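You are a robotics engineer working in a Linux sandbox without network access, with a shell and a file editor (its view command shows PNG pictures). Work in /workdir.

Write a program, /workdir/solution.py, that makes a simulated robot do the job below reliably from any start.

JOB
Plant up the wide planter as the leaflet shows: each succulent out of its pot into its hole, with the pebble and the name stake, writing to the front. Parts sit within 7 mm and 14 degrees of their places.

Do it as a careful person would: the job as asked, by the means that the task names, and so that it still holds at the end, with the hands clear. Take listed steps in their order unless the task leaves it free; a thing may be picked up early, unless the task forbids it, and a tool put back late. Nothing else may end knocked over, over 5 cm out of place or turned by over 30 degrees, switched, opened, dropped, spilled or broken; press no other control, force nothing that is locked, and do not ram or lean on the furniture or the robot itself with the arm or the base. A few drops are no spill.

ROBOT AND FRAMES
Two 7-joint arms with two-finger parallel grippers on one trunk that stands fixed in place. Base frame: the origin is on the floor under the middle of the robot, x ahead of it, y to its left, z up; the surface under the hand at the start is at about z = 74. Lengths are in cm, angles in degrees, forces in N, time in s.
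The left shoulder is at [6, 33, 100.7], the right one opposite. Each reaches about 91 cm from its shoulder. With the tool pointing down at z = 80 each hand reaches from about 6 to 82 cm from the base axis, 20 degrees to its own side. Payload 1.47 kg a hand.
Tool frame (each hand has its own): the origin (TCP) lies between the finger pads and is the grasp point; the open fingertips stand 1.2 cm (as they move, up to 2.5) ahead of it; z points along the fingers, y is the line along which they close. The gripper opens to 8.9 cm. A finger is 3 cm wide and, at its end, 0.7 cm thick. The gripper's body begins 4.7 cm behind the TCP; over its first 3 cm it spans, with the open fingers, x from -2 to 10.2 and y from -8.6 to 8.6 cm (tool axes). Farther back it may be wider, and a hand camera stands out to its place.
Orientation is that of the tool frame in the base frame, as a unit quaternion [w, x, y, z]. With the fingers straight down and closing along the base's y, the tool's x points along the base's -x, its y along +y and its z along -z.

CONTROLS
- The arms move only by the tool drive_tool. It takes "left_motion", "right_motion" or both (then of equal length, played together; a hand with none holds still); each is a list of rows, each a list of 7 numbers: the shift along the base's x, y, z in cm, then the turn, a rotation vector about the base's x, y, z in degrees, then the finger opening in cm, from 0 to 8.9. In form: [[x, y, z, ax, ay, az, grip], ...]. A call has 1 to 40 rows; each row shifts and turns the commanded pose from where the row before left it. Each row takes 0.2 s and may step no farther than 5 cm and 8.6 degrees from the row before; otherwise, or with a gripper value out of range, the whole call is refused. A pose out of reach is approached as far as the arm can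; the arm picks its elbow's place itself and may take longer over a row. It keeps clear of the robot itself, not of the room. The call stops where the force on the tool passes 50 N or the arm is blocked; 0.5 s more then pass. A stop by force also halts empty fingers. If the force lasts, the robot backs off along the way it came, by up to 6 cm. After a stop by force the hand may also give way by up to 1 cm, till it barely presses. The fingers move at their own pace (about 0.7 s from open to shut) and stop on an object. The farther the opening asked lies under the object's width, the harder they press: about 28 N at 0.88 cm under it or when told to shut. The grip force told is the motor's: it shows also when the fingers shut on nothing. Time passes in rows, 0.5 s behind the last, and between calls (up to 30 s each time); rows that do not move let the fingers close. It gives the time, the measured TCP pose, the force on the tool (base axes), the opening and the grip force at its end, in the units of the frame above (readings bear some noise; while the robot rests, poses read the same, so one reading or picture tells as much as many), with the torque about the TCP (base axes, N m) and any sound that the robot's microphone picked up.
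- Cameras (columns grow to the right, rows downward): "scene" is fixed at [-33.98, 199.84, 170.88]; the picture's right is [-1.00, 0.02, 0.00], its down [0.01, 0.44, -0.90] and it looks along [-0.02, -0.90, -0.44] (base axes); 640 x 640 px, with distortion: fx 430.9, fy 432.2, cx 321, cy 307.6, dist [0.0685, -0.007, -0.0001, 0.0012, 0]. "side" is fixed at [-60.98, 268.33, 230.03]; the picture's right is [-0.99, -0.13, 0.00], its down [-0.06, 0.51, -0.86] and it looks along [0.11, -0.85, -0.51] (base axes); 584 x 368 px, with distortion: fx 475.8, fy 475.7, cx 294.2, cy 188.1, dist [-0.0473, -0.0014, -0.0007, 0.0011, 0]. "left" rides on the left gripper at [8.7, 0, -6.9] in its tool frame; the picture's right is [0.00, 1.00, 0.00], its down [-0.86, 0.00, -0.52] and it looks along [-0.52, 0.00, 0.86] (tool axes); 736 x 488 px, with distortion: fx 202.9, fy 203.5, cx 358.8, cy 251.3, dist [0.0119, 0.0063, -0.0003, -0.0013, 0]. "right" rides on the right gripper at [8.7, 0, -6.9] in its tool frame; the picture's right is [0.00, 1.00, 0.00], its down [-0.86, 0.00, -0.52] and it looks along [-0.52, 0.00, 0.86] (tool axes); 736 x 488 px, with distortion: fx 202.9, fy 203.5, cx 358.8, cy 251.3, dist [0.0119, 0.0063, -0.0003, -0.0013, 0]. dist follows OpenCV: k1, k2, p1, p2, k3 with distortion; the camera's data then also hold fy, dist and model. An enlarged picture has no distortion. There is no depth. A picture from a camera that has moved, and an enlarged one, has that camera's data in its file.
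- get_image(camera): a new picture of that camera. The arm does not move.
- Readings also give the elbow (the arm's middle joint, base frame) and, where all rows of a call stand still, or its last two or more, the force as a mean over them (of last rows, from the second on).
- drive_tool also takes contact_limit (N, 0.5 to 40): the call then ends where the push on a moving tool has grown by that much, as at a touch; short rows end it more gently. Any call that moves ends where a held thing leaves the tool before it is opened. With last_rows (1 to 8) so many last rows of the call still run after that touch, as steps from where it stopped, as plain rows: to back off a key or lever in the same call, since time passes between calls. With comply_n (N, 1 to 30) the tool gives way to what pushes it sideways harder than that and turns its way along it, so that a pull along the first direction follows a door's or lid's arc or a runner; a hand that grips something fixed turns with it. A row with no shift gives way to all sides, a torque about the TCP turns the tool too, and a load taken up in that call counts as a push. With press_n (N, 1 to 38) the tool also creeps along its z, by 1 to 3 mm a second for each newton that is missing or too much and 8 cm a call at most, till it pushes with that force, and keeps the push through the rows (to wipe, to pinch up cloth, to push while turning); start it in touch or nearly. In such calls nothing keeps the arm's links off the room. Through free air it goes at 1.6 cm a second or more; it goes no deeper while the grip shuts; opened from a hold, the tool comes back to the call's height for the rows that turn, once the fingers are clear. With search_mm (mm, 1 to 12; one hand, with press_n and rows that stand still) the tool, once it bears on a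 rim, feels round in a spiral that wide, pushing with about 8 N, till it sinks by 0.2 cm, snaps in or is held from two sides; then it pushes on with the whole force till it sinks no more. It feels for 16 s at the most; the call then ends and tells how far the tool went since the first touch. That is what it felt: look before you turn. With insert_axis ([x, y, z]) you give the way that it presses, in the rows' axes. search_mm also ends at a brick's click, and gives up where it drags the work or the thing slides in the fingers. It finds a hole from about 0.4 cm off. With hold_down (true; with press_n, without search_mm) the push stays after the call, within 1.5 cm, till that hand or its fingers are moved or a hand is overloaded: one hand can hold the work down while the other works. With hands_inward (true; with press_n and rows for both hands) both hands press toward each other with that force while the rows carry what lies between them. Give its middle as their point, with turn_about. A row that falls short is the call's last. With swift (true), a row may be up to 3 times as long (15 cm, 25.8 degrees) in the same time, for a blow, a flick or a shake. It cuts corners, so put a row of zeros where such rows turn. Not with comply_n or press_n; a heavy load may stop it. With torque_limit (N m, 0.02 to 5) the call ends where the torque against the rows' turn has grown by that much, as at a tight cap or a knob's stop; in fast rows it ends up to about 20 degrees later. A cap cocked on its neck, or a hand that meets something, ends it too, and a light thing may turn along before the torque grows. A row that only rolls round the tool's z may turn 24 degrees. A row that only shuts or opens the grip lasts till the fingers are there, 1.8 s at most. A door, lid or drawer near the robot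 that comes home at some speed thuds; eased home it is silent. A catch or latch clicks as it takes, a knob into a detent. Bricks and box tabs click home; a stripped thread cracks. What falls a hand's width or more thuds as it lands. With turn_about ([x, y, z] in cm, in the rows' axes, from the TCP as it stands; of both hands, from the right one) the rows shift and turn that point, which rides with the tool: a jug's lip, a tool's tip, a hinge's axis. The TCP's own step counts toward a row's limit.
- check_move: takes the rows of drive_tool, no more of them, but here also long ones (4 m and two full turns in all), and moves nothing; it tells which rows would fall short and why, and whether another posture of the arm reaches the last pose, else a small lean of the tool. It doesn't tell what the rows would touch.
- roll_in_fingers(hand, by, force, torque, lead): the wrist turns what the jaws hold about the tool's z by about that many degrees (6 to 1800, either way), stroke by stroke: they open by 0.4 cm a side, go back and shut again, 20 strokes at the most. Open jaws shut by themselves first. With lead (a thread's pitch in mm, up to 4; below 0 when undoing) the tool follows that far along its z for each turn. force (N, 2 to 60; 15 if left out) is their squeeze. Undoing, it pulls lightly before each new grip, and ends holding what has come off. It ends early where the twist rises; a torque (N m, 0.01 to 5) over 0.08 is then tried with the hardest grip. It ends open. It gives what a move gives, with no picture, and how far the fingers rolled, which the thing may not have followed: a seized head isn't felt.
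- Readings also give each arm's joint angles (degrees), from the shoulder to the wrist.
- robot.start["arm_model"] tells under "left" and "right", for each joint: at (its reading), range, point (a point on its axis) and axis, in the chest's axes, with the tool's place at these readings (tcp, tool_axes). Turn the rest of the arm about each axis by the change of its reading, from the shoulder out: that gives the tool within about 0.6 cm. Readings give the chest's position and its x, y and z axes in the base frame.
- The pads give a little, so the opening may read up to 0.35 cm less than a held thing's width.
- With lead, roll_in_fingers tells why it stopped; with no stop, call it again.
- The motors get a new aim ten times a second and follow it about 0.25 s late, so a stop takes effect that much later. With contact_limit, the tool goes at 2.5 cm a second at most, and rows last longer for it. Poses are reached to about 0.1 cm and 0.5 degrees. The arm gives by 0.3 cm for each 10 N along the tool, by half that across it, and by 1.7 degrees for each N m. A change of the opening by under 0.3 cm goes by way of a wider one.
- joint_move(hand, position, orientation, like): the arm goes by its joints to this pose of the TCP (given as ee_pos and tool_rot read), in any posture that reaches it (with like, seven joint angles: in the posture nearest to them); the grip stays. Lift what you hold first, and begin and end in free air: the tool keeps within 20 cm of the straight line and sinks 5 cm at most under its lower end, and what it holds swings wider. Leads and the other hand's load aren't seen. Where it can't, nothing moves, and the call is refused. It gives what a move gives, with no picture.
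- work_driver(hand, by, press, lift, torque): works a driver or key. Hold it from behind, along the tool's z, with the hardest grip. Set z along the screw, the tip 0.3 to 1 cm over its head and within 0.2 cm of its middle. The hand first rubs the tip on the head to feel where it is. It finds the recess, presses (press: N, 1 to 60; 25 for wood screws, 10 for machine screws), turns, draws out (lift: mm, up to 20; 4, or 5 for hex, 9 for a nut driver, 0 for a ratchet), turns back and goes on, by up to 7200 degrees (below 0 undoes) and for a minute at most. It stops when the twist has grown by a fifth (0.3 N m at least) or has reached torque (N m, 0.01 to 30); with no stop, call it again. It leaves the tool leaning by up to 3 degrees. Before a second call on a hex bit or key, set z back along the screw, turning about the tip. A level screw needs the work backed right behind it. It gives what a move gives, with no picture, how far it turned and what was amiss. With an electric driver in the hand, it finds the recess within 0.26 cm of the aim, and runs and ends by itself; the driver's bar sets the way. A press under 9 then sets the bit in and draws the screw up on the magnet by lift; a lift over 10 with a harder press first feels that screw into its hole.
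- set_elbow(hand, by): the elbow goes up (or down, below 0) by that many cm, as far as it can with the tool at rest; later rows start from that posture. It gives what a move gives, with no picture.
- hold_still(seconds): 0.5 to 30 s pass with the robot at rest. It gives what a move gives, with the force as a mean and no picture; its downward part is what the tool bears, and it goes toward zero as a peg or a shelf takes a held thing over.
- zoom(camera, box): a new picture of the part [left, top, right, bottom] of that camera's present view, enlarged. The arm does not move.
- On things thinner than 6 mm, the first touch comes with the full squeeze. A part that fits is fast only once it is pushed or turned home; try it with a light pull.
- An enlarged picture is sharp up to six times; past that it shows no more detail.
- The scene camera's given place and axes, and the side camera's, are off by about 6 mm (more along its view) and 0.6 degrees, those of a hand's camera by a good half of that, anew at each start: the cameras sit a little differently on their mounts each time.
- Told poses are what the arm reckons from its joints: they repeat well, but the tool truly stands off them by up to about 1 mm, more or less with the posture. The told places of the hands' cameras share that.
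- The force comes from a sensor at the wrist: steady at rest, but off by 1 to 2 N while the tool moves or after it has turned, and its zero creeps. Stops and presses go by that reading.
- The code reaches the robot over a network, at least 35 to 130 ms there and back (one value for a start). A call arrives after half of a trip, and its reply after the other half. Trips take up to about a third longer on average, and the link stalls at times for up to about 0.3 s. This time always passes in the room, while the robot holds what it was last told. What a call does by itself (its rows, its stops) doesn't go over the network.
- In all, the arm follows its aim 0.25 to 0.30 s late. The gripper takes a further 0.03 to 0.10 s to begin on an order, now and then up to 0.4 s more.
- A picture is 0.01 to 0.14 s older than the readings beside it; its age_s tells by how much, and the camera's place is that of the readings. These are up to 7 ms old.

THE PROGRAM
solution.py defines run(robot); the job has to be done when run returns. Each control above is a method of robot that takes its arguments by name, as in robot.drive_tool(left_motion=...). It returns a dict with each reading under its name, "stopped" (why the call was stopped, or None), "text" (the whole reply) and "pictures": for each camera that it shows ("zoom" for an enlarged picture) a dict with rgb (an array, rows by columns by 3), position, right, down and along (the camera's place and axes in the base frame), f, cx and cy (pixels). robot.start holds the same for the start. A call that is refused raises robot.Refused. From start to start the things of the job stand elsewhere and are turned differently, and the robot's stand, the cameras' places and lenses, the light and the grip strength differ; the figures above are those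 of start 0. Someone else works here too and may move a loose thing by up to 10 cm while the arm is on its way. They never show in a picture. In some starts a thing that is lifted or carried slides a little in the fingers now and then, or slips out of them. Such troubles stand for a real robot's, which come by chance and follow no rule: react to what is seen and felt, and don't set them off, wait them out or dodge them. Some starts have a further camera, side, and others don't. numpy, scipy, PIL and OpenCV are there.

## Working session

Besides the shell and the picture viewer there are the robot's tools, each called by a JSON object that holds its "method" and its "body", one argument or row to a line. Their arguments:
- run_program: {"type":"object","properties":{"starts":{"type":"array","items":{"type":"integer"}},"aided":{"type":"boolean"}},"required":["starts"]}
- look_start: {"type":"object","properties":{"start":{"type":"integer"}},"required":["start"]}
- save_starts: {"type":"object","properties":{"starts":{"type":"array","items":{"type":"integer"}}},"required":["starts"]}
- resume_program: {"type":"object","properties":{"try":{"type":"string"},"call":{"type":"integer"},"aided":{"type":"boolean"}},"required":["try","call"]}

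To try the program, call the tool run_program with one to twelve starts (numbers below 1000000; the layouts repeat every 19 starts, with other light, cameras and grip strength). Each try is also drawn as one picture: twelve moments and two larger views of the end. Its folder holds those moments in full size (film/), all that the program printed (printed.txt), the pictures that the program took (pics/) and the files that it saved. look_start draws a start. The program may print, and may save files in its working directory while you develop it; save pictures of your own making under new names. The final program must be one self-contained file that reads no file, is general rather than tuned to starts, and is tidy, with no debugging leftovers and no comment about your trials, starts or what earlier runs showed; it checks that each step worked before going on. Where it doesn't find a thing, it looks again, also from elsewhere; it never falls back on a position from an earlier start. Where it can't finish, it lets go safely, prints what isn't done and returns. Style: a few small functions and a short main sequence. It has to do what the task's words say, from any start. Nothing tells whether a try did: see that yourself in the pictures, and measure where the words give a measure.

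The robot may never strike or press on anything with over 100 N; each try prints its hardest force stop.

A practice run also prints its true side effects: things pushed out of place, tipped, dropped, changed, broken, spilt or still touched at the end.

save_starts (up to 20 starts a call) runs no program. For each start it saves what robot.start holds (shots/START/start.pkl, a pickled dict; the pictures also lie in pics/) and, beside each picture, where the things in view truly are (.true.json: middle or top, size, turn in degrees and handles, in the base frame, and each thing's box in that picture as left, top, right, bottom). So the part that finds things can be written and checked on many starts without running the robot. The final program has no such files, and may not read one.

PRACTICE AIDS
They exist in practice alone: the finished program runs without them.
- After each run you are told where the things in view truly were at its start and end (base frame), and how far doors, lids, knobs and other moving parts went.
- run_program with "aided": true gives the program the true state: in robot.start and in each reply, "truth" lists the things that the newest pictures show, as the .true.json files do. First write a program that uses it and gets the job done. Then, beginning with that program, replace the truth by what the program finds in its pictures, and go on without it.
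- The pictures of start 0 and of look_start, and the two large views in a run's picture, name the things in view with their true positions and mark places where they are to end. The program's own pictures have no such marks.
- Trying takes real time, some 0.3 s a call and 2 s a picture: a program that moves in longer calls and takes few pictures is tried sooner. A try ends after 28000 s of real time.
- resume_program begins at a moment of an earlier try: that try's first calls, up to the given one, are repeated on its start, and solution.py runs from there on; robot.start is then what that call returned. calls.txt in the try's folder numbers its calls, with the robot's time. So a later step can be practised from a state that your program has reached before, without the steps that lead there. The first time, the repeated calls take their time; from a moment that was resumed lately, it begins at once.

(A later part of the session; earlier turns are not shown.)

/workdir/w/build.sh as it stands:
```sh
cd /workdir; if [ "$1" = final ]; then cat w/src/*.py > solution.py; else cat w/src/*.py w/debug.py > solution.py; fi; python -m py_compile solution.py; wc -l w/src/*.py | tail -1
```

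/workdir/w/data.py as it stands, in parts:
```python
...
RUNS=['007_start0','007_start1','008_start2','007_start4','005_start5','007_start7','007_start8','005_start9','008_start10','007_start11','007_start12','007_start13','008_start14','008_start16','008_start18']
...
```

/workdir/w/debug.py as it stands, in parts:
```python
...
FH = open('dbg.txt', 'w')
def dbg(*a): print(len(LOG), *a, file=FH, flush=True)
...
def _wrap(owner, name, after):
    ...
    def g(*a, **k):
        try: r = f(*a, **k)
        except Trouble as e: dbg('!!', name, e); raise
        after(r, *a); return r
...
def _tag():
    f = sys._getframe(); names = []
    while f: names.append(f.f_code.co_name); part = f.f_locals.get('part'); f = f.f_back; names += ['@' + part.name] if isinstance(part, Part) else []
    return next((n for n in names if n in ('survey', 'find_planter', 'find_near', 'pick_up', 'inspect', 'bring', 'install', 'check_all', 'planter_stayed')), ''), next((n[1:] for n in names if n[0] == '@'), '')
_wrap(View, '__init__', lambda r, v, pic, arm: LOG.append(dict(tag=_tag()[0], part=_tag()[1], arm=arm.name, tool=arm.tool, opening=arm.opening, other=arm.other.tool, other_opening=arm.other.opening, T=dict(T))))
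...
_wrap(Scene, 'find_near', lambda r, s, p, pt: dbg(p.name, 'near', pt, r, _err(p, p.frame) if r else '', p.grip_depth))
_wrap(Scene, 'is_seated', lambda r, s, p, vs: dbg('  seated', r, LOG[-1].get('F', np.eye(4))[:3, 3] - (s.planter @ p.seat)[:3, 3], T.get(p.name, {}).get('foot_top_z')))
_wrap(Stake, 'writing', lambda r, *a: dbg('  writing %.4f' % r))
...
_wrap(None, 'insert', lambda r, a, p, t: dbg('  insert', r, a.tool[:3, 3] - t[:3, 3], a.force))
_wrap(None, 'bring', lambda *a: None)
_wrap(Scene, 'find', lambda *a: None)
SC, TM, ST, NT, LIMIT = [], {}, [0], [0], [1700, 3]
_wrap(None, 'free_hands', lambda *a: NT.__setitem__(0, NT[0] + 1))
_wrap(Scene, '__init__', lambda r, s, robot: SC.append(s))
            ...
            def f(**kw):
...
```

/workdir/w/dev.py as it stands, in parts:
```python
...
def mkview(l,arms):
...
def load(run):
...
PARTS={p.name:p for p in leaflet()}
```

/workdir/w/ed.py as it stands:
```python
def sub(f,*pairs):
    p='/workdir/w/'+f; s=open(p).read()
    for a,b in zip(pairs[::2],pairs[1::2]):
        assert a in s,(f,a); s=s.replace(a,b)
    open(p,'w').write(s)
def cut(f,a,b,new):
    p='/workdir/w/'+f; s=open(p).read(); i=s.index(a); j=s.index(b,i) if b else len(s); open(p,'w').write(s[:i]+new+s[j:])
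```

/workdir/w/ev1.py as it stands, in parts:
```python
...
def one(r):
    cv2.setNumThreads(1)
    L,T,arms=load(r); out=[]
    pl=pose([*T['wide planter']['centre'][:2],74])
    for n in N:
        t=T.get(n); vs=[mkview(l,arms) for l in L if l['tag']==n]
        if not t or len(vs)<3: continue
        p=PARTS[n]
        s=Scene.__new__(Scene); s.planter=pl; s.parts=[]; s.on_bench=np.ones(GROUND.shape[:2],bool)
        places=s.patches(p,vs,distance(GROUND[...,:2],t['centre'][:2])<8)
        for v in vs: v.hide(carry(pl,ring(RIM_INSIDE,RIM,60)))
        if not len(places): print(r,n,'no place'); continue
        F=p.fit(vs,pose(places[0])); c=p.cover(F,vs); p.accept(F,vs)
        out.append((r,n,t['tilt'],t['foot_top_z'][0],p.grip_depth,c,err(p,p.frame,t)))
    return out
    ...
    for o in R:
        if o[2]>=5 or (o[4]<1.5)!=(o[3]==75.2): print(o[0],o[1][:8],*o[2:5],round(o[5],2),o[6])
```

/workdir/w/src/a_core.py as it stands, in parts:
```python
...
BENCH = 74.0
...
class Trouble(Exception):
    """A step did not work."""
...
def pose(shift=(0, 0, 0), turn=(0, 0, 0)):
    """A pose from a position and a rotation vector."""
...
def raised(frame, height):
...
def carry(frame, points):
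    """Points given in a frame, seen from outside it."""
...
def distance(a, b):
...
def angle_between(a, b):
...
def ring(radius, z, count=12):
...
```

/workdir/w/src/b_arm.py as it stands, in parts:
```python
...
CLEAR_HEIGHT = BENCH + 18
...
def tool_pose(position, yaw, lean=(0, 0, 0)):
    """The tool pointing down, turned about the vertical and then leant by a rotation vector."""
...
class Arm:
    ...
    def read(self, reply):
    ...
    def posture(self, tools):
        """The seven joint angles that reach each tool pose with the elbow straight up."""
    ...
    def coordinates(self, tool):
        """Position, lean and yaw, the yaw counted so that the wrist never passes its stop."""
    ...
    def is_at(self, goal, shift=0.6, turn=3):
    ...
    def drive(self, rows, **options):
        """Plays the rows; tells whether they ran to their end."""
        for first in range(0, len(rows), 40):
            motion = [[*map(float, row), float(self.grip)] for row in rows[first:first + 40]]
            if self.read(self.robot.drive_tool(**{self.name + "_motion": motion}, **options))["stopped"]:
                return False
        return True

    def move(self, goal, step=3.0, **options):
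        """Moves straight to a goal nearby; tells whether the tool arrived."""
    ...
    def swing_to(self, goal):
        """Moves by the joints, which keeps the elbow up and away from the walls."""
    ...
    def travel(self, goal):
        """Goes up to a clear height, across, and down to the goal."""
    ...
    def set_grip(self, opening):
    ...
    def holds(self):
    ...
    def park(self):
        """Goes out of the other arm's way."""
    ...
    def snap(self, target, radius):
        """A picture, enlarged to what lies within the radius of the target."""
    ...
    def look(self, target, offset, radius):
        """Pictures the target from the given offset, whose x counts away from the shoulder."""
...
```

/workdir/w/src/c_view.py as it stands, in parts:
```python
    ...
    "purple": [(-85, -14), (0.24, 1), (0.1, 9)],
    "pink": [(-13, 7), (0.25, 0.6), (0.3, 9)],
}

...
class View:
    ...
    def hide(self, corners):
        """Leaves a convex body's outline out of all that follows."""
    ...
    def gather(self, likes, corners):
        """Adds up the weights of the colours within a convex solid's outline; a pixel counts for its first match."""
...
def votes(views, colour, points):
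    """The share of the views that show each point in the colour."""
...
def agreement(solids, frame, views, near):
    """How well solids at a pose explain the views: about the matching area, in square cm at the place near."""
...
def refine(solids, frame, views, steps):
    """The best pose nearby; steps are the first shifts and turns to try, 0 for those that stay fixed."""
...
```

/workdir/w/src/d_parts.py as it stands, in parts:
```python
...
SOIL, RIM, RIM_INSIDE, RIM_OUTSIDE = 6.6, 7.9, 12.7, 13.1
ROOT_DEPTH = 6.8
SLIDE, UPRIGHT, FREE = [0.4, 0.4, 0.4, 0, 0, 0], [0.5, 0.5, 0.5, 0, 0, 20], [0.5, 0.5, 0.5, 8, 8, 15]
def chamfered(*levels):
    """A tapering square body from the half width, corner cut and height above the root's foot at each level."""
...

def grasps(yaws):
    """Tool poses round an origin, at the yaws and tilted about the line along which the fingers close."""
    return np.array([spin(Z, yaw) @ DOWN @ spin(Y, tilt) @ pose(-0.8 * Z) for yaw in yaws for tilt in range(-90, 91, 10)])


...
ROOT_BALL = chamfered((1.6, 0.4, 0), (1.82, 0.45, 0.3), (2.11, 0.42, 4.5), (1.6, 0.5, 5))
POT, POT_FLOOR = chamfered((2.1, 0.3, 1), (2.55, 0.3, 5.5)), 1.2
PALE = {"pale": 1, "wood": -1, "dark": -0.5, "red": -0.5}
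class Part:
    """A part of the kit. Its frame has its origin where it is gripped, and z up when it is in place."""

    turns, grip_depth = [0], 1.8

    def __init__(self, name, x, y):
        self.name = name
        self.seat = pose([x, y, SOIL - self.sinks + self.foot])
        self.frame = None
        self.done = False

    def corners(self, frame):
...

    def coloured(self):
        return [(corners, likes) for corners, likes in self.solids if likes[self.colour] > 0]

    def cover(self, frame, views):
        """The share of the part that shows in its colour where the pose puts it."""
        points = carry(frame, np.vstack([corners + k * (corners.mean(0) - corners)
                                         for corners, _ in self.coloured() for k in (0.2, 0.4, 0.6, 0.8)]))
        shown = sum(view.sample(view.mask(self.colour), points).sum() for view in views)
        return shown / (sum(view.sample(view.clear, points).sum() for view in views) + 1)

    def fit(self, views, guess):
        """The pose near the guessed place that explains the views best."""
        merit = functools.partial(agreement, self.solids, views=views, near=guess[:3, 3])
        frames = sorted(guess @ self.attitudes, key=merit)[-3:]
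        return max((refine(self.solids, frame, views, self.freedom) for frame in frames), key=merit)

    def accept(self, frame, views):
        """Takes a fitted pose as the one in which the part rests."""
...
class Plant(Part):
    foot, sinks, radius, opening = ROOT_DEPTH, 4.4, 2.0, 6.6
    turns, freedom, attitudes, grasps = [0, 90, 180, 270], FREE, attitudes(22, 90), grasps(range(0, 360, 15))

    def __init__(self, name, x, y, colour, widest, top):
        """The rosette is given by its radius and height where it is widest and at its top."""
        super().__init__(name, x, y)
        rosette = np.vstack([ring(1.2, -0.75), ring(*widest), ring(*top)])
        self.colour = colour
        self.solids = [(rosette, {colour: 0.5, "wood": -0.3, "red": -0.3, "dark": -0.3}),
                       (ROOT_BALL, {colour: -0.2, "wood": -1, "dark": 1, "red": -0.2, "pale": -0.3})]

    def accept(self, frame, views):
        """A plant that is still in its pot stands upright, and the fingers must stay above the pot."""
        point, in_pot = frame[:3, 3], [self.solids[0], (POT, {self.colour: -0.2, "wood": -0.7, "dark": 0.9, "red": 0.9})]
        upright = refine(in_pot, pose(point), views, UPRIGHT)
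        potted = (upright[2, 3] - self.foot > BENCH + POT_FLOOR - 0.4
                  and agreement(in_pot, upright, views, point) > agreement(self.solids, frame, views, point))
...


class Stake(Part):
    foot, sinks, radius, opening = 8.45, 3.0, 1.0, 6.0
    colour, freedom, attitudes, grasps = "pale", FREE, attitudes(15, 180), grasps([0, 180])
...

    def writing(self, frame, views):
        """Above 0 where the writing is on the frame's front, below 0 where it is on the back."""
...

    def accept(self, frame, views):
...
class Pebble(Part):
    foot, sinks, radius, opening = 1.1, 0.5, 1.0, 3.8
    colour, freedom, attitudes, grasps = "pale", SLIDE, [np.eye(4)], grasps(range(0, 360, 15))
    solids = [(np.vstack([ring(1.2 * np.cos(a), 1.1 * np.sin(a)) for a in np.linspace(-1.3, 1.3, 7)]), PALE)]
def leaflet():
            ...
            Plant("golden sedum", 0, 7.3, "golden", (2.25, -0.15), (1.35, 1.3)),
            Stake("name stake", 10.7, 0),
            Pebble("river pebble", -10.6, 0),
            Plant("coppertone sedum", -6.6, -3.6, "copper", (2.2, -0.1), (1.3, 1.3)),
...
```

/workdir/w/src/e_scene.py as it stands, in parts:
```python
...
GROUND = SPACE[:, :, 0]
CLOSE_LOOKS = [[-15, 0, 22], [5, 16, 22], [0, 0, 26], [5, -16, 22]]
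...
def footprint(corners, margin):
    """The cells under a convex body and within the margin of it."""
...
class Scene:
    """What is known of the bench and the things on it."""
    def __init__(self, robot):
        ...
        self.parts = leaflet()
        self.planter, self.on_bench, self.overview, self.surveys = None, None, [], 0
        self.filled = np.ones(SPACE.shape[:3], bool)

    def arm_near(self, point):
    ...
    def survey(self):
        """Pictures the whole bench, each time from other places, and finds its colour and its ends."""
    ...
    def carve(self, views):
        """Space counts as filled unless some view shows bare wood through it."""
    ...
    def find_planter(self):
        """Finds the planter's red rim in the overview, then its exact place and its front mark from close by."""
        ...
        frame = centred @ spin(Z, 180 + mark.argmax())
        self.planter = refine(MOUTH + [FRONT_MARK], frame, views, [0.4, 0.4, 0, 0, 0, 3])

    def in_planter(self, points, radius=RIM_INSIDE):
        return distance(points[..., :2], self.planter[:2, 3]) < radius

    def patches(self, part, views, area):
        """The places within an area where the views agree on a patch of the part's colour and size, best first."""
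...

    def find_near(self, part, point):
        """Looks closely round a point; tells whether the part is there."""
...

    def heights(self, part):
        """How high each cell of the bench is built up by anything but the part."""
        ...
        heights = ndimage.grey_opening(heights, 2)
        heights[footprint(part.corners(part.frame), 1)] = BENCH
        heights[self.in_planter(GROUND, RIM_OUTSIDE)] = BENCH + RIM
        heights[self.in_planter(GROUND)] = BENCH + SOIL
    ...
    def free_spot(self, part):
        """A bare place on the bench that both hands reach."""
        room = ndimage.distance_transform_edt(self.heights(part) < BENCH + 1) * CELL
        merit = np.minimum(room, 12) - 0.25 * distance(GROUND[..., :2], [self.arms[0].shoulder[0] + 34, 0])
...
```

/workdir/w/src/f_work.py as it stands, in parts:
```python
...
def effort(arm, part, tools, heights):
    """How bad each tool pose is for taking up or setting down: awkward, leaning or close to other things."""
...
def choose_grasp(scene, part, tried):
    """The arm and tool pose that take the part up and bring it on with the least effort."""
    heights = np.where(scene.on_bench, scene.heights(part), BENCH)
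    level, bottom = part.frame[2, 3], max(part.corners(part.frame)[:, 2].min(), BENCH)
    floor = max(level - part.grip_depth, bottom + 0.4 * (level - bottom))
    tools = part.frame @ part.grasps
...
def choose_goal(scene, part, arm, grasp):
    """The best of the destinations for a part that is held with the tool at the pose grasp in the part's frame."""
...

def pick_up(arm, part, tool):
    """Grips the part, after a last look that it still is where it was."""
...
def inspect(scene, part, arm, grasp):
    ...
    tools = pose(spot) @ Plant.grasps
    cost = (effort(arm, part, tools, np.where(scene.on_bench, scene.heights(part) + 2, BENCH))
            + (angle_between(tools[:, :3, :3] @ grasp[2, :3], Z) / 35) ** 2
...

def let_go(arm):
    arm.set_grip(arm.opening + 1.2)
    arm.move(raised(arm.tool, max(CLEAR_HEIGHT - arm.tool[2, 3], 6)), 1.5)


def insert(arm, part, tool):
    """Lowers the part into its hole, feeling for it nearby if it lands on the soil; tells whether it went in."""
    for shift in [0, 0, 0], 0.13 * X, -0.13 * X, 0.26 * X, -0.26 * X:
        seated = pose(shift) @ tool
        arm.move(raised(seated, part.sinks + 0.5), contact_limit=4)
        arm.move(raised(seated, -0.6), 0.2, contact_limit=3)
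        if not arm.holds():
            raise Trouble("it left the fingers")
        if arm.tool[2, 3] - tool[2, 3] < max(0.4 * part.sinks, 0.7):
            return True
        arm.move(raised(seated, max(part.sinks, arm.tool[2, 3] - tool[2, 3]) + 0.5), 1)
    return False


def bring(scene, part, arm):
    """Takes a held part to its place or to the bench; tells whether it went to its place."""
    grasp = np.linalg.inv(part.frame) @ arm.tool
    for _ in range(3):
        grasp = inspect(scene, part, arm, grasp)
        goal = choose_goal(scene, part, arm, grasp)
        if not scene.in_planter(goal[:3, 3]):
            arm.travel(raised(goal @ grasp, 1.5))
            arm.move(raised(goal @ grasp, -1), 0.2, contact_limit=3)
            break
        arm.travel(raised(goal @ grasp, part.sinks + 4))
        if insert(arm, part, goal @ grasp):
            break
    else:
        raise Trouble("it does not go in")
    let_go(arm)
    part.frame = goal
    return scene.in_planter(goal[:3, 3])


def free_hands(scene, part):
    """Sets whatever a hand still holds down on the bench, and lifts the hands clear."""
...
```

View /tmp/m.png

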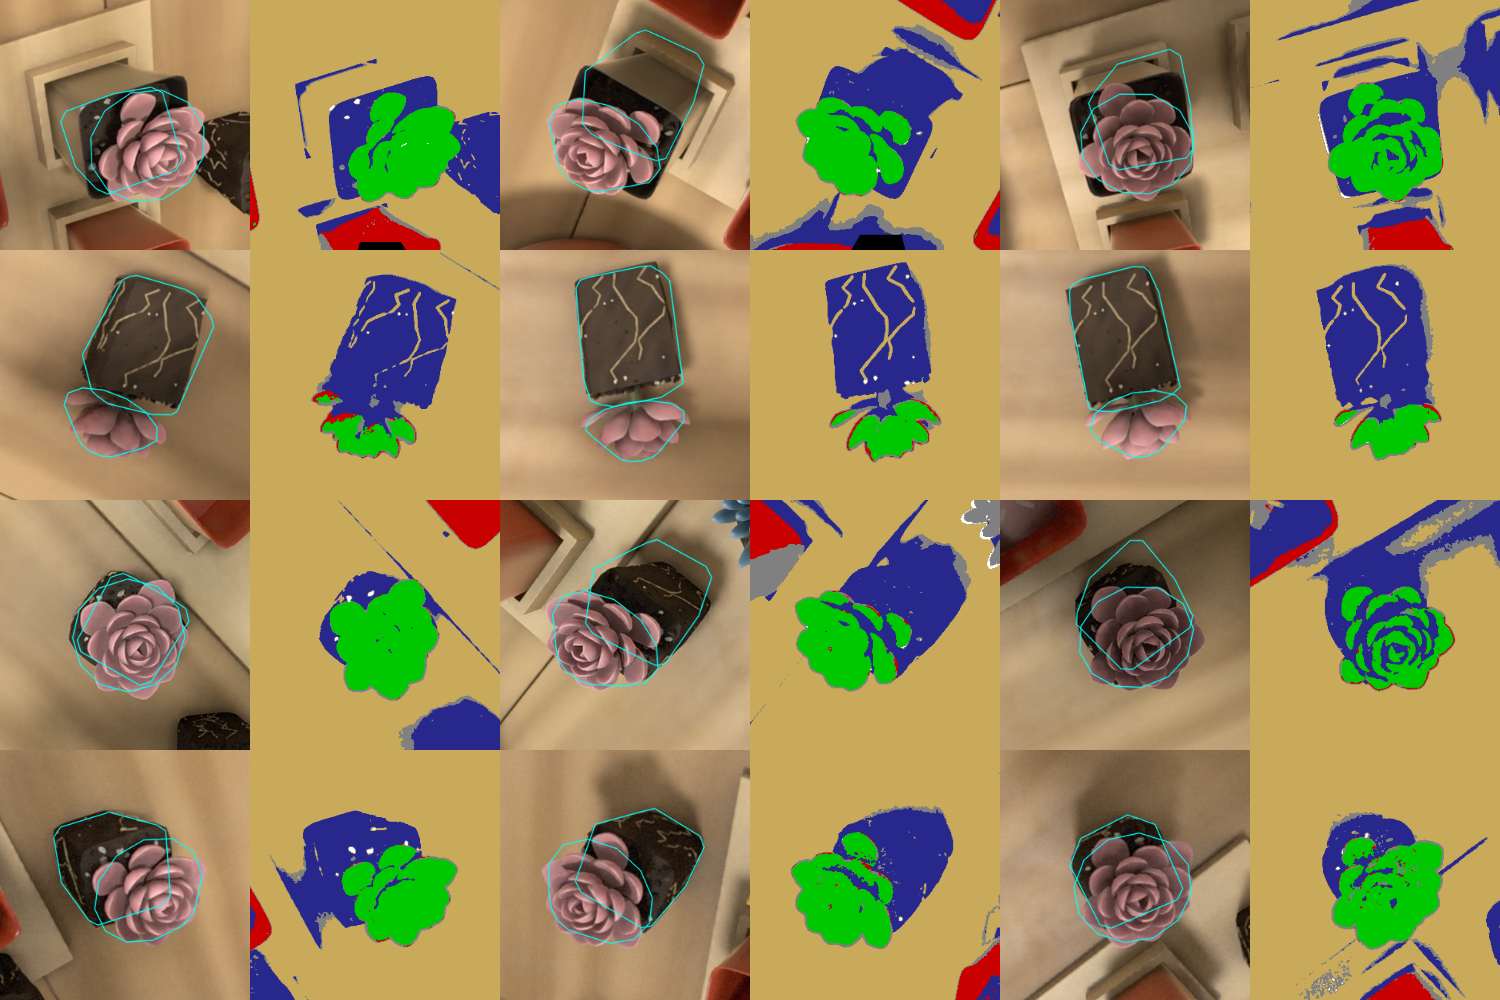

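```bash
cd /workdir/w; python - <<'E'
from ed import *
sub('src/c_view.py','''    "pink": [(-13, 7), (0.25, 0.6), (0.3, 9)],
''','''    "pink": [(-13, 8), (0.25, 0.6), (0.17, 9)],
    "any": [(-90, 270), (0, 1), (0, 99)],
''')
cut('src/d_parts.py','        points = carry(frame, np.vstack([corners + k','    def fit(self','''        shown, whole = [sum(view.gather({colour: 1}, carry(frame, corners)) for view in views for corners, _ in self.coloured())
                        for colour in (self.colour, "any")]
        return shown / (whole + 1)

''')
cut('src/d_parts.py','        """A plant that is still in its pot','class Stake','''        """A plant that stands higher than the bench may be in its pot, and the fingers must stay above that."""
        point = refine(self.coloured(), pose(frame[:3, 3]), views, SLIDE)[:3, 3]
        self.frame, self.grip_depth = frame, Part.grip_depth
        if point[2] - self.foot > BENCH + 0.5:
            fits = [(0.8 * agreement(self.solids, frame, views, point), frame)]
            for solids, yaw in (self.potted, 0), (self.solids, 0), (self.solids, 45):
                upright = refine(solids, pose(point, yaw * Z), views, UPRIGHT)
                fits.append((agreement(solids, upright, views, point), upright))
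            self.frame, self.grip_depth = max(fits, key=lambda fit: fit[0])[1], 1.05


''')
sub('src/d_parts.py','''"red": -0.2, "pale": -0.3})]
''','''"red": -0.2, "pale": -0.3})]
        self.potted = [self.solids[0], (POT, {colour: -0.2, "wood": -0.5, "dark": 0.9, "red": 0.9})]
''','POT, POT_FLOOR = chamfered((2.1, 0.3, 1), (2.55, 0.3, 5.5)), 1.2','POT = chamfered((2.1, 0.3, 1), (2.55, 0.3, 5.5))')
sub('ev1.py',"(o[4]<1.5)!=(o[3]==75.2)","(o[4]<1.5)!=(o[3]>74.5)")
E
time python ev1.py
cat > t.py <<'E'
from dev import *
for r in RUNS:
    L,T,arms=load(r); pl=pose([*T['wide planter']['centre'][:2],74]); o=[]
    for n in ['name stake','river pebble']:
        t=T.get(n); vs=[mkview(l,arms) for l in L if l['tag']==n]; p=PARTS[n]
        s=Scene.__new__(Scene); s.planter=pl; s.parts=[]; s.on_bench=np.ones(GROUND.shape[:2],bool)
        for place in s.patches(p,vs,distance(GROUND[...,:2],t['centre'][:2])<8)[:3]:
            F=p.fit(vs,pose(place)); e=carry(F,[0,0,t['size'][2]/2-p.foot])-t['centre']
            o.append('%s %.2f(%.1f%s)'%(n[0],p.cover(F,vs),distance(e,0),' w%.3f'%(p.writing(F,vs)*F[0,0]) if n[0]=='n' and distance(e,0)<1 else ''))
    print(r,*o)
E
python t.py
```

```text
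white gh pot 15 [ 0.   -0.17  0.02  0.    0.4 ] [0.13 0.3  0.09 0.   1.46] cover 0.59
copperto pot 2 [-0.2   0.07 -0.1   0.    1.57] [0.23 0.09 0.11 0.   2.17] cover 0.72
copperto up 13 [-0.01 -0.02 -0.17  1.75 -0.18] [0.25 0.31 0.31 5.69 2.13] cover 0.68
purple a up 13 [ 0.08  0.04 -0.25  1.48 -0.44] [0.37 0.28 0.38 3.26 3.47] cover 0.71
dwarf al pot 1 [-0.14 -0.08  0.02  0.    0.34] [0.14 0.08 0.02 0.   0.34] cover 0.7
dwarf al up 9 [ 0.06  0.02 -0.14  1.94  1.  ] [0.17 0.1  0.31 4.17 4.15] cover 0.69
pink ech pot 1 [-0.27 -0.18 -0.08  0.   -1.01] [0.27 0.18 0.08 0.   1.01] cover 0.85
pink ech up 8 [-0.06 -0.15 -0.28  4.84  0.83] [ 0.33  0.52  0.62 15.43 16.45] cover 0.77
blue cha pot 1 [ 0.05  0.06  0.18  0.   -0.41] [0.05 0.06 0.18 0.   0.41] cover 0.73
blue cha up 13 [ 0.02 -0.01 -0.14  1.34  0.28] [0.19 0.25 0.26 3.19 2.28] cover 0.68
golden s up 11 [ 0.08  0.02 -0.17  2.06  0.78] [0.28 0.25 0.35 6.51 3.45] cover 0.71
007_start0 pink ech 85 73.3 1.8 0.75 [ 0.09 -0.39 -0.21  3.58  0.  ]
007_start1 dwarf al 86 73.6 1.8 0.8 [ 0.06 -0.02 -0.14  6.11  0.  ]
007_start1 pink ech 82 73.1 1.8 0.68 [ 0.25 -0.45  0.22 -2.97  0.  ]
008_start2 purple a 86 73.5 1.8 0.59 [ 0.08 -0.04 -0.25 -4.26  0.  ]
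005_start5 dwarf al 86 73.3 1.8 0.74 [ 0.09  0.02 -0.04 -1.18  0.  ]
005_start5 pink ech 82 73.1 1.8 0.71 [ 0.18 -0.22  0.12  0.6   0.  ]
005_start5 golden s 18 73.9 1.8 0.74 [ 0.08 -0.05 -0.26  4.52  0.  ]
007_start7 dwarf al 19 73.9 1.8 0.71 [0.03 0.01 0.14 0.14 0.  ]
007_start8 dwarf al 86 73.6 1.8 0.8 [ 0.09 -0.03  0.02  1.44  0.  ]
007_start8 blue cha 86 73.6 1.8 0.87 [ 0.16 -0.1  -0.01 -6.49  0.  ]
007_start8 golden s 86 73.6 1.8 0.85 [ 0.21  0.1  -0.21  3.53  0.  ]
005_start9 pink ech 80 73.0 1.8 0.79 [0.3  0.07 0.07 0.57 0.  ]
005_start9 golden s 85 73.3 1.8 0.84 [ 0.16  0.06  0.04 -1.3   0.  ]
007_start11 dwarf al 18 73.8 1.8 0.72 [ 0.04 -0.03 -0.06 -0.01  0.  ]
007_start11 golden s 32 73.8 1.8 0.71 [ 0.24 -0.07 -0.26  3.77  0.  ]
007_start13 purple a 84 73.3 1.8 0.58 [-0.19  0.02 -0.09 -0.16  0.  ]
007_start13 pink ech 80 73.0 1.8 0.71 [0.14 0.03 0.21 0.96 0.  ]
008_start16 pink ech 85 73.3 1.8 0.75 [ 0.17 -0.3  -0.3   0.84  0.  ]
007_start0 n 0.54(8.7) n 0.90(0.2 w0.022) n 0.50(6.2) r 0.97(0.2) r 0.79(9.4) r 0.38(12.0)
007_start1 n 0.54(9.8) n 0.88(0.1 w0.022) n 0.98(12.0) r 0.95(0.1) r 0.79(9.0) r 0.38(11.6)
008_start2 n 0.54(9.7) n 0.89(0.0 w0.020) n 0.49(6.5) r 0.95(0.1) r 0.80(9.0) r 0.38(11.9)
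007_start4 n 0.57(10.8) n 0.90(0.1 w0.019) n 0.57(6.2) r 0.95(0.2) r 0.80(9.1) r 0.36(12.1)
005_start5 n 0.66(8.4) n 0.87(0.1 w0.020) n 0.55(11.5) r 0.94(0.0) r 0.82(8.1) r 0.38(12.1)
007_start7 n 0.52(9.9) n 0.87(0.0 w0.018) n 0.61(10.0) r 0.95(0.0) r 0.81(8.8) r 0.38(11.7)
007_start8 n 0.56(10.3) n 0.89(0.1 w0.024) n 0.98(10.7) r 0.96(0.1) r 0.79(9.2) r 0.78(13.3)
005_start9 n 0.52(8.6) n 0.89(0.1 w0.025) n 0.53(6.2) r 0.99(0.1) r 0.82(9.2) r 0.38(11.9)
008_start10 n 0.50(6.5) n 0.89(0.1 w0.021) n 0.55(6.1) r 0.95(0.2) r 0.80(9.3) r 0.77(14.4)
007_start11 n 0.62(12.1) n 0.86(0.0 w0.020) n 0.62(11.3) r 0.93(0.1) r 0.81(10.2)
007_start12 n 0.54(9.6) n 0.89(0.1 w0.019) n 0.55(5.7) r 0.96(0.1) r 0.80(9.1) r 0.38(12.1)
007_start13 n 0.58(4.9) n 0.86(0.1 w0.019) n 0.56(12.7) r 0.99(0.3) r 0.56(7.2) r 0.40(11.9)
008_start14 n 0.54(9.2) n 0.89(0.1 w0.022) n 0.97(11.0) r 0.96(0.1) r 0.80(9.2) r 0.39(11.5)
008_start16 n 0.55(10.1) n 0.90(0.1 w0.017) n 0.53(13.1) r 0.96(0.1) r 0.81(8.9) r 0.40(12.0)
008_start18 n 0.50(8.9) n 0.88(0.1 w0.022) n 0.52(6.0) r 0.97(0.0) r 0.80(9.2) r 0.39(11.6)
real	1m31.354s
user	2m44.595s
sys	0m5.933s
```

```bash
cd /workdir/w; python - <<'E'
from ed import *
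cut('src/d_parts.py','    def cover(self','    def fit(self','''    def cover(self, frame, views):
        """The share of the part's head that shows in its colour at this pose, less that share in a band round it."""
        head = self.solids[0][0]
        inside, wider = [np.array([sum(view.gather({colour: 1}, carry(frame, scale * head)) for view in views)
                                   for colour in (self.colour, "any")]) for scale in (1, 1.8)]
        band = wider - inside
        return inside[0] / (inside[1] + 50) - band[0] / (band[1] + 50)

''')
E
cat > ev2.py <<'E'
from dev import *
import sys
for r in sys.argv[1:]:
    L,T,arms=load(r); o={}
    for i,l in enumerate(L):
        if 'F' in l:
            vs=[mkview(k,arms) for k in L[i-l['n']+1:i+1]]; p=PARTS[l['part']]; t=l['T'][p.name]
            e=distance(carry(l['F'],[0,0,t['size'][2]/2-p.foot]),t['centre'])
            o.setdefault((l['part'][:6],l['tag']),[]).append('%.2f%s'%(p.cover(l['F'],vs),'!' if e>1 else ''))
    for k,v in o.items(): print(*k,*v[:8],end=' | ')
    print()
E
python t.py | head -9 & python ev2.py 012_start0 011_start0 > /tmp/o2; wait; cat /tmp/o2; python ev1.py | awk '{print}' | cut -c1-140 | awk 'NR<=11{print $1,$3,$NF} NR>11{printf "%s %s; ",$2,$7}'
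```

```text
007_start0 n 0.69(8.7) n 0.89(0.2 w0.022) n 0.39(6.2) r 0.93(0.2) r 0.46(9.4) r 0.37(12.0)
007_start1 n 0.64(9.8) n 0.90(0.1 w0.022) n 0.82(12.0) r 0.93(0.1) r 0.52(9.0) r 0.38(11.6)
008_start2 n 0.63(9.7) n 0.90(0.0 w0.020) n 0.55(6.5) r 0.93(0.1) r 0.52(9.0) r 0.37(11.9)
007_start4 n 0.66(10.8) n 0.91(0.1 w0.019) n 0.43(6.2) r 0.94(0.2) r 0.49(9.1) r 0.35(12.1)
005_start5 n 0.41(8.4) n 0.87(0.1 w0.020) n 0.36(11.5) r 0.85(0.0) r 0.51(8.1) r 0.38(12.1)
007_start7 n 0.62(9.9) n 0.87(0.0 w0.018) n 0.60(10.0) r 0.93(0.0) r 0.53(8.8) r 0.37(11.7)
007_start8 n 0.49(10.3) n 0.89(0.1 w0.024) n 0.88(10.7) r 0.93(0.1) r 0.47(9.2) r 0.56(13.3)
005_start9 n 0.70(8.6) n 0.89(0.1 w0.025) n 0.64(6.2) r 0.94(0.1) r 0.51(9.2) r 0.38(11.9)
008_start10 n 0.66(6.5) n 0.90(0.1 w0.021) n 0.64(6.1) r 0.93(0.2) r 0.47(9.3) r 0.57(14.4)
purple find_near 0.72 | purple pick_up 0.56 | purple inspect 0.40 | purple install 0.78 | blue c find_near 0.72 | blue c pick_up 0.66 | blue c inspect 0.65 | blue c install 0.74 | white  find_near 0.76 | white  pick_up 0.77 | white  inspect 0.44 | white  install 0.77 | dwarf  find_near 0.69 | dwarf  pick_up 0.61 | dwarf  inspect 0.56 | dwarf  install 0.68 | golden find_near 0.75 | golden pick_up 0.72 | golden inspect 0.70 | golden install 0.78 | name s find_near 0.90 | name s pick_up 0.86 | name s inspect 0.78 | name s install 0.61 | river  find_near 0.88 0.88 0.37! 0.92 0.92 | river  pick_up 0.82 0.81 0.87 0.92 | river  inspect -0.02! 0.18 0.00! | 
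purple find_near 0.73 0.68 0.72 0.72 0.72 0.72 0.71 0.71 | purple pick_up 0.65 0.67 0.64 0.63 0.57 0.65 0.56 0.65 | purple inspect 0.46 0.46 0.44 0.37 0.38 0.37 0.45 0.45 | blue c find_near 0.64! 0.70 0.69 0.68 0.70 0.67 0.69 0.69 | blue c pick_up 0.71 0.63 0.64 0.66 0.59 0.59 0.62 0.63 | blue c inspect 0.73 0.58 0.69 0.71 0.62 0.61 0.67 0.73 | white  find_near 0.74 | white  pick_up 0.63 | 
white pot 0.58
copperto 2 0.66
copperto 13 0.63
purple up 0.69
dwarf pot 0.66
dwarf up 0.63
pink pot 0.81
pink up 0.73
blue pot 0.71
blue up 0.65
golden up 0.67
pink 0.69; dwarf 0.74; pink 0.64; purple 0.58; dwarf 0.71; pink 0.68; golden 0.7; dwarf 0.67; dwarf 0.75; blue 0.84; golden 0.77; pink 0.76; golden 0.79; dwarf 0.67; golden 0.67; purple 0.55; pink 0.67; pink 0.68; 
```

```bash
cd /workdir/w; cat > t.py <<'E'
from dev import *
for r in RUNS[:9]:
    L,T,arms=load(r); pl=pose([*T['wide planter']['centre'][:2],74]); o=[]
    for n in ['name stake']:
        t=T.get(n); vs=[mkview(l,arms) for l in L if l['tag']==n]; p=PARTS[n]
        s=Scene.__new__(Scene); s.planter=pl; s.parts=[]; s.on_bench=np.ones(GROUND.shape[:2],bool)
        for place in s.patches(p,vs,distance(GROUND[...,:2],t['centre'][:2])<8)[:3]:
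            F=p.fit(vs,pose(place)); e=carry(F,[0,0,t['size'][2]/2-p.foot])-t['centre']
            o.append('%.2f %s %s a%.1f low%.0f |'%(p.cover(F,vs),(place-t['centre']).round(),(F[:3,3]-t['centre']).round(),agreement(p.solids,F,vs,place),p.corners(F)[:,2].min()))
    print(*o)
E
python t.py
```

```text
0.69 [-0.  6. -4.] [-0.  7. -4.] a1.2 low73 | 0.89 [ 0. -0.  3.] [ 0. -0.  4.] a11.0 low75 | 0.39 [-2.  5.  8.] [-2.  5.  8.] a0.9 low83 |
0.64 [-0.  6. -4.] [-0.  7. -4.] a1.1 low73 | 0.90 [1. 0. 2.] [0. 0. 4.] a11.4 low75 | 0.82 [ 3. -7.  6.] [ 5. -7.  6.] a1.7 low81 |
0.63 [-0.  6. -4.] [-0.  7. -4.] a1.0 low73 | 0.90 [0. 0. 3.] [0. 0. 4.] a10.4 low75 | 0.55 [-2.  4.  8.] [-2.  5.  8.] a0.4 low82 |
0.66 [-0.  6. -4.] [-0.  6. -4.] a1.2 low74 | 0.91 [0. 0. 3.] [0. 0. 4.] a9.2 low75 | 0.43 [-2.  5.  8.] [-2.  5.  8.] a0.9 low83 |
0.41 [ 1.  5. -4.] [ 2.  4. -3.] a3.5 low68 | 0.87 [0. 0. 3.] [ 0. -0.  4.] a9.4 low75 | 0.36 [-3.  4.  8.] [-5.  6. 13.] a0.9 low84 |
0.62 [-0.  6. -4.] [-0.  7. -4.] a0.9 low73 | 0.87 [0. 0. 3.] [0. 0. 4.] a9.5 low75 | 0.60 [-2.  4.  8.] [-3.  5. 10.] a0.6 low82 |
0.49 [-0.  6. -4.] [-1.  6. -4.] a1.4 low70 | 0.89 [0. 0. 3.] [0. 0. 4.] a10.0 low75 | 0.88 [ 3. -6.  7.] [ 5. -6.  7.] a2.3 low82 |
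0.70 [-0.  6. -4.] [-0.  7. -4.] a1.1 low73 | 0.89 [0. 0. 3.] [0. 0. 4.] a10.2 low75 | 0.64 [-2.  5.  7.] [-2.  5.  8.] a0.8 low82 |
0.66 [-0.  6. -4.] [-0.  7. -4.] a0.1 low73 | 0.90 [ 0. -0.  3.] [0. 0. 4.] a10.0 low75 | 0.64 [-2.  5.  7.] [-2.  5.  8.] a1.2 low82 |
```

```bash
cd /workdir/w; python - <<'E'
from ed import *
sub('src/b_arm.py','''            if self.read(self.robot.drive_tool(**{self.name + "_motion": motion}, **options))["stopped"]:''',
'''            if self.read(self.robot.drive_tool(**{self.name + "_motion": motion}, **options))["stopped"]:''')
sub('src/d_parts.py',
'''    def coloured(self):
        return [(corners, likes) for corners, likes in self.solids if likes[self.colour] > 0]

''','',
'refine(self.coloured(), pose(frame[:3, 3]), views, SLIDE)','refine(self.solids[:1], pose(frame[:3, 3]), views, SLIDE)',
'''    """A part of the kit. Its frame has its origin where it is gripped, and z up when it is in place."""''',
'''    """A part of the kit. Its first solid is its head, by which it is gripped.

    Its frame has its origin in the head, foot above its lower end, and z up when it is in place.
    """''',
'''    def fit(self, views, guess):''','''    def likeness(self, frame, views):
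        """Above 1 where the views really show the part at this pose."""
        cover = self.cover(frame, views)
        return (cover > 0.35) * cover * agreement(self.solids, frame, views, frame[:3, 3]) / self.least_area

    def fit(self, views, guess):''',
'foot, sinks, radius, opening = ROOT_DEPTH, 4.4, 2.0, 6.6','foot, sinks, radius, width, opening, least_area = ROOT_DEPTH, 4.4, 2.0, 4.35, 6.6, 2.0',
'foot, sinks, radius, opening = 8.45, 3.0, 1.0, 6.0','foot, sinks, radius, width, opening, least_area = 8.45, 3.0, 1.0, 4.4, 6.0, 3.5\n    probes = [0, 0.13, -0.13, 0.26, -0.26]',
'foot, sinks, radius, opening = 1.1, 0.5, 1.0, 3.8','foot, sinks, radius, width, opening, least_area = 1.1, 0.5, 1.0, 2.4, 3.8, 1.9',
'turns, grip_depth = [0], 1.8','turns, probes, grip_depth = [0], [0], 1.8',
'''def grasps(yaws):''','''def grasps(yaws, tilts=range(-90, 91, 10)):''','for tilt in range(-90, 91, 10)])','for tilt in tilts])',
'SLIDE, [np.eye(4)], grasps(range(0, 360, 15))','SLIDE, [np.eye(4)], grasps(range(0, 360, 15), [0])')
cut('src/e_scene.py','    def find_near(self','    def heights','''    def check_planter(self, views):
        """Makes sure that the red rim still shows where the planter was found."""
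        rim = carry(self.planter, ring(RIM_INSIDE + 0.2, RIM - 0.3, 120))
        if votes(views, "red", rim).sum() < 0.4 * votes(views, "any", rim).sum():
            self.known = False
            raise Trouble("the planter has moved")

    def is_seated(self, part, views):
        """Whether the views show the part in its place."""
        seat = self.planter @ part.seat
        frame = refine(part.solids[:1], seat, views, SLIDE)
        return (distance(frame[:3, 3], seat[:3, 3]) < 0.65 and part.cover(frame, views) > 0.35
                and (not isinstance(part, Stake) or part.writing(frame, views) > 0))

    def find_near(self, part, point):
        """Looks closely round a point; tells whether the part is there, be it loose or in its place."""
        arm, views = self.arm_near(point), []
        for offset in CLOSE_LOOKS:
            views.append(arm.look(point, offset, 13))
            part.done = len(views) > 1 and self.in_planter(point) and self.is_seated(part, views)
            if part.done:
                return True
        self.carve(views)
        places = self.patches(part, views, distance(GROUND[..., :2], point[:2]) < 9)[:3]
        if len(places) and not self.in_planter(places[0]):
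            for view in views:
                view.hide(carry(self.planter, ring(RIM_INSIDE, RIM, 60)))
        frame = max((part.fit(views, pose(place)) for place in places), key=lambda f: part.likeness(f, views), default=None)
        if frame is None or part.likeness(frame, views) < 1:
            return False
        part.accept(frame, views)
        return True

    def find(self, part):
        """Finds a part where it was last seen or else anywhere on the bench."""
        if part.frame is not None and self.find_near(part, part.frame[:3, 3]):
            return
        for attempt in range(3):
            if attempt or part.frame is not None:
                self.survey()
            if any(self.find_near(part, place) for place in self.patches(part, self.overview, True)[:2 + attempt]):
                return
        raise Trouble("it is nowhere to be seen")

    def review(self):
        """Pictures the whole planter and notes which parts are in their places."""
        views = [arm.look(self.planter[:3, 3] + RIM * Z, offset, 16) for arm in self.arms for offset in CLOSE_LOOKS[::2]]
        self.check_planter(views)
        for part in self.parts:
            part.done = self.is_seated(part, views)

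''')
sub('src/e_scene.py','''        self.planter, self.on_bench, self.overview, self.surveys = None, None, [], 0
''','''        self.planter, self.on_bench, self.overview, self.surveys, self.known = None, None, [], 0, False
''','''[0.4, 0.4, 0, 0, 0, 3])
''','''[0.4, 0.4, 0, 0, 0, 3])
        self.known = True
        self.check_planter(views)
''',
'''        heights[footprint(part.corners(part.frame), 1)] = BENCH
''','''        heights[footprint(part.corners(part.frame), 1) | ~self.on_bench] = BENCH
''','ndimage.distance_transform_edt(self.heights(part) < BENCH + 1)','ndimage.distance_transform_edt((self.heights(part) < BENCH + 1) & self.on_bench)')
sub('src/f_work.py','np.where(scene.on_bench, scene.heights(part), BENCH)','scene.heights(part)','np.where(scene.on_bench, scene.heights(part) + 2, BENCH)','scene.heights(part) + 2',
'bottom + 0.4 * (level - bottom)','bottom + 0.3 * (level - bottom)')
cut('src/f_work.py','def pick_up',None,'''def let_go(arm):
    arm.set_grip(arm.opening + 1.2)
    arm.move(raised(arm.tool, max(CLEAR_HEIGHT - arm.tool[2, 3], 2)), 1.5)


def pick_up(arm, part, tool):
    """Grips the part, after a last look that it still is where it was."""
    arm.other.park()
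    arm.set_grip(part.opening)
    arm.travel(raised(tool, max(CLEAR_HEIGHT - tool[2, 3], 5)))
    if part.cover(part.frame, [arm.snap(part.frame[:3, 3], 9)]) < 0.2:
        raise Trouble("it has moved")
    arm.move(raised(tool, 2), contact_limit=4)
    if not arm.move(tool, 0.3, contact_limit=3) and not arm.is_at(tool, 0.8):
        raise Trouble("the fingers met something")
    arm.set_grip(0)
    if abs(arm.opening - part.width) > 0.55:
        let_go(arm)
        raise Trouble("the fingers did not get hold of it")


def inspect(scene, part, arm, grasp):
    """Holds the part low over the bare bench for both cameras; gives the tool's pose in the part's frame."""
    tools = pose(scene.free_spot(part) + (part.foot + 4) * Z) @ Plant.grasps
    cost = (effort(arm, part, tools, scene.heights(part) + 2)
            + (angle_between(tools[:, :3, :3] @ grasp[2, :3], Z) / 35) ** 2
            + abs(arm.posture(tools)[:, 6] - arm.joints[6]) / 200)
    arm.travel(tools[cost.argmin()])
    expected = arm.tool @ np.linalg.inv(grasp)
    middle = part.corners(expected).mean(0)
    views = [arm.other.look(middle, [-28, arm.side * aside, 22], 8) for aside in (-20, 8)] + [arm.snap(middle, 8)]
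    arm.other.park()
    frame = part.fit(views, expected)
    if part.cover(frame, views) < 0.2:
        raise Trouble("it does not show in the fingers")
    return np.linalg.inv(frame) @ arm.tool


def insert(arm, part, tool):
    """Lowers the part into its hole, feeling for it nearby if it lands on the soil; tells whether it went in."""
    for shift in part.probes:
        seated = pose(shift * X) @ tool
        arm.move(raised(seated, part.sinks + 0.5), contact_limit=4)
        arm.move(raised(seated, -0.6), 0.2, contact_limit=3)
        if not arm.holds():
            raise Trouble("it left the fingers")
        if arm.tool[2, 3] - tool[2, 3] < max(0.4 * part.sinks, 0.7):
            return True
        arm.move(raised(seated, max(part.sinks, arm.tool[2, 3] - tool[2, 3]) + 0.5), 1)
    return False


def bring(scene, part, arm):
    """Takes a held part to its place or, if it has to be gripped anew, to the bench."""
    grasp = np.linalg.inv(part.frame) @ arm.tool
    for _ in range(3):
        if not isinstance(part, Pebble):  # the fingers hide the pebble
            grasp = inspect(scene, part, arm, grasp)
        goal = choose_goal(scene, part, arm, grasp)
        if not scene.in_planter(goal[:3, 3]):
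            arm.travel(raised(goal @ grasp, 1.5))
            arm.move(raised(goal @ grasp, -1), 0.2, contact_limit=3)
            break
        arm.travel(raised(goal @ grasp, part.sinks + 7))
        scene.check_planter([arm.snap(scene.planter[:3, 3] + RIM * Z, 30)])
        if insert(arm, part, goal @ grasp):
            break
    else:
        scene.known = False
        raise Trouble("it does not go in")
    let_go(arm)
    part.frame = goal


def free_hands(scene, part):
    """Sets whatever a hand still holds down on the bench, and notes where to look for the part."""
    for arm in scene.arms:
        if arm.holds():
            spot = tool_pose(scene.free_spot(part) + 2.5 * Z, arm.coordinates(arm.tool)[6])
            arm.other.park()
            arm.travel(raised(spot, 10))
            arm.move(spot, 0.4, contact_limit=3)
        if arm.grip == 0:
            part.frame = pose([*arm.tool[:2, 3], BENCH + 5])
            let_go(arm)


def install(scene, part):
    """Works on one part until it is seen in its place."""
    tried = []
    for _ in range(10):
        try:
            free_hands(scene, part)
            if not scene.known:
                scene.survey()
                scene.find_planter()
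            scene.find(part)
            if part.done:
                return
            arm, tool = choose_grasp(scene, part, tried)
            tried.append(tool)
            pick_up(arm, part, tool)
            tried.clear()
            bring(scene, part, arm)
        except Trouble as trouble:
            print(f"{part.name}: {trouble}")
    free_hands(scene, part)


def attempt(step, *arguments):
    try:
        step(*arguments)
    except Trouble as trouble:
        print(trouble)


def run(robot):
    scene = Scene(robot)
    for arm in scene.arms:
        arm.swing_to(arm.home)
    for _ in range(2):
        for part in scene.parts:
            if not part.done:
                attempt(install, scene, part)
        if _ == 0:
            attempt(scene.review)
    for arm in scene.arms:
        attempt(arm.park)
    missing = [part.name for part in scene.parts if not part.done]
    print("Not done: " + ", ".join(missing) if missing else "All parts are in place.")
''')
sub('debug.py',"'check_all', 'planter_stayed'","'review'",
"_wrap(None, 'free_hands', lambda *a: NT.__setitem__(0, NT[0] + 1))","""_print = print
def print(*a, **k):
    _print(*a, **k)
    if not k: NT[0] += 1; dbg('PRINT', *a)
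_wrap(Scene, 'check_planter', lambda r, s, vs: dbg('  rim %.2f' % (lambda rim: votes(vs, 'red', rim).sum() / votes(vs, 'any', rim).sum())(carry(s.planter, ring(RIM_INSIDE + 0.2, RIM - 0.3, 120)))))
_wrap(Part, 'likeness', lambda r, *a: FH.write('  like %.1f' % r))""",
"[1700, 3]","[2300, 4]",
"dbg('  seated', r,","dbg('  seated', p.name[:6], r,",
"_wrap(None, 'bring', lambda *a: None)\n_wrap(Scene, 'find', lambda *a: None)\n","",
"except Trouble as e: dbg('!!', name, e); raise","except Trouble as e: raise")
E
cat > t.py <<'E'
from dev import *
L,T,arms=load('012_start0'); PL=T['_planter']
def sc(vs,P):
    rim=carry(P, ring(RIM_INSIDE + 0.2, RIM - 0.3, 120)); return round(votes(vs,'red',rim).sum()/votes(vs,'any',rim).sum(),2)
for l in [l for l in L if l['tag']=='install'][::3]:
    vs=[mkview(l,arms)]; print([sc(vs,pose(d)@PL) for d in ([0,0,0],[.3,0,0],[1,0,0],[-1,0,0],[0,2,0],[-3,0,0],[3,0,0],[-6,0,0])])
L,T,_=load('010_start0')
for l in [l for l in L if l['tag']!='end'][5::9]:
    vs=[mkview(l,arms)]; print([sc(vs,pose(d)@PL) for d in ([0,0,0],[.3,0,0],[1,0,0],[-1,0,0],[0,2,0],[-3,0,0],[3,0,0],[-6,0,0])])
E
python t.py | sed 's/np.float64//g'; sh build.sh
```

```text
[(1.0), (0.92), (0.45), (0.55), (0.21), (0.09), (0.1), (0.06)]
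[(1.0), (1.0), (0.33), (0.91), (0.21), (0.04), (0.11), (0.0)]
[(0.84), (0.87), (0.54), (0.43), (0.02), (0.13), (0.15), (0.07)]
[(0.94), (0.95), (0.56), (0.45), (0.18), (0.16), (0.18), (0.08)]
[(0.92), (0.7), (0.36), (0.54), (0.22), (0.11), (0.13), (0.07)]
[(0.89), (0.87), (0.39), (0.56), (0.11), (0.1), (0.2), (0.0)]
[(1.0), (1.0), (0.49), (0.26), (0.15), (0.12), (0.1), (0.09)]
[(1.0), (1.0), (0.47), (0.43), (0.08), (0.17), (0.25), (0.11)]
[(1.0), (1.0), (0.57), (0.38), (0.12), (0.1), (0.28), (0.03)]
[(0.9), (0.89), (0.86), (0.62), (0.03), (0.24), (0.3), (0.12)]
[(0.86), (0.89), (0.31), (0.34), (0.08), (0.13), (0.18), (0.0)]
[(0.66), (0.69), (0.69), (0.45), (0.12), (0.13), (0.15), (0.04)]
[(0.77), (0.86), (0.48), (0.23), (0.23), (0.1), (0.2), (0.09)]
  937 total
```

```bash
cd /workdir/w; python - <<'E'
from ed import *
sub('src/e_scene.py','< 0.4 * votes(views, "any"','< 0.33 * votes(views, "any"')
E
sh build.sh
```

```text
  937 total
```

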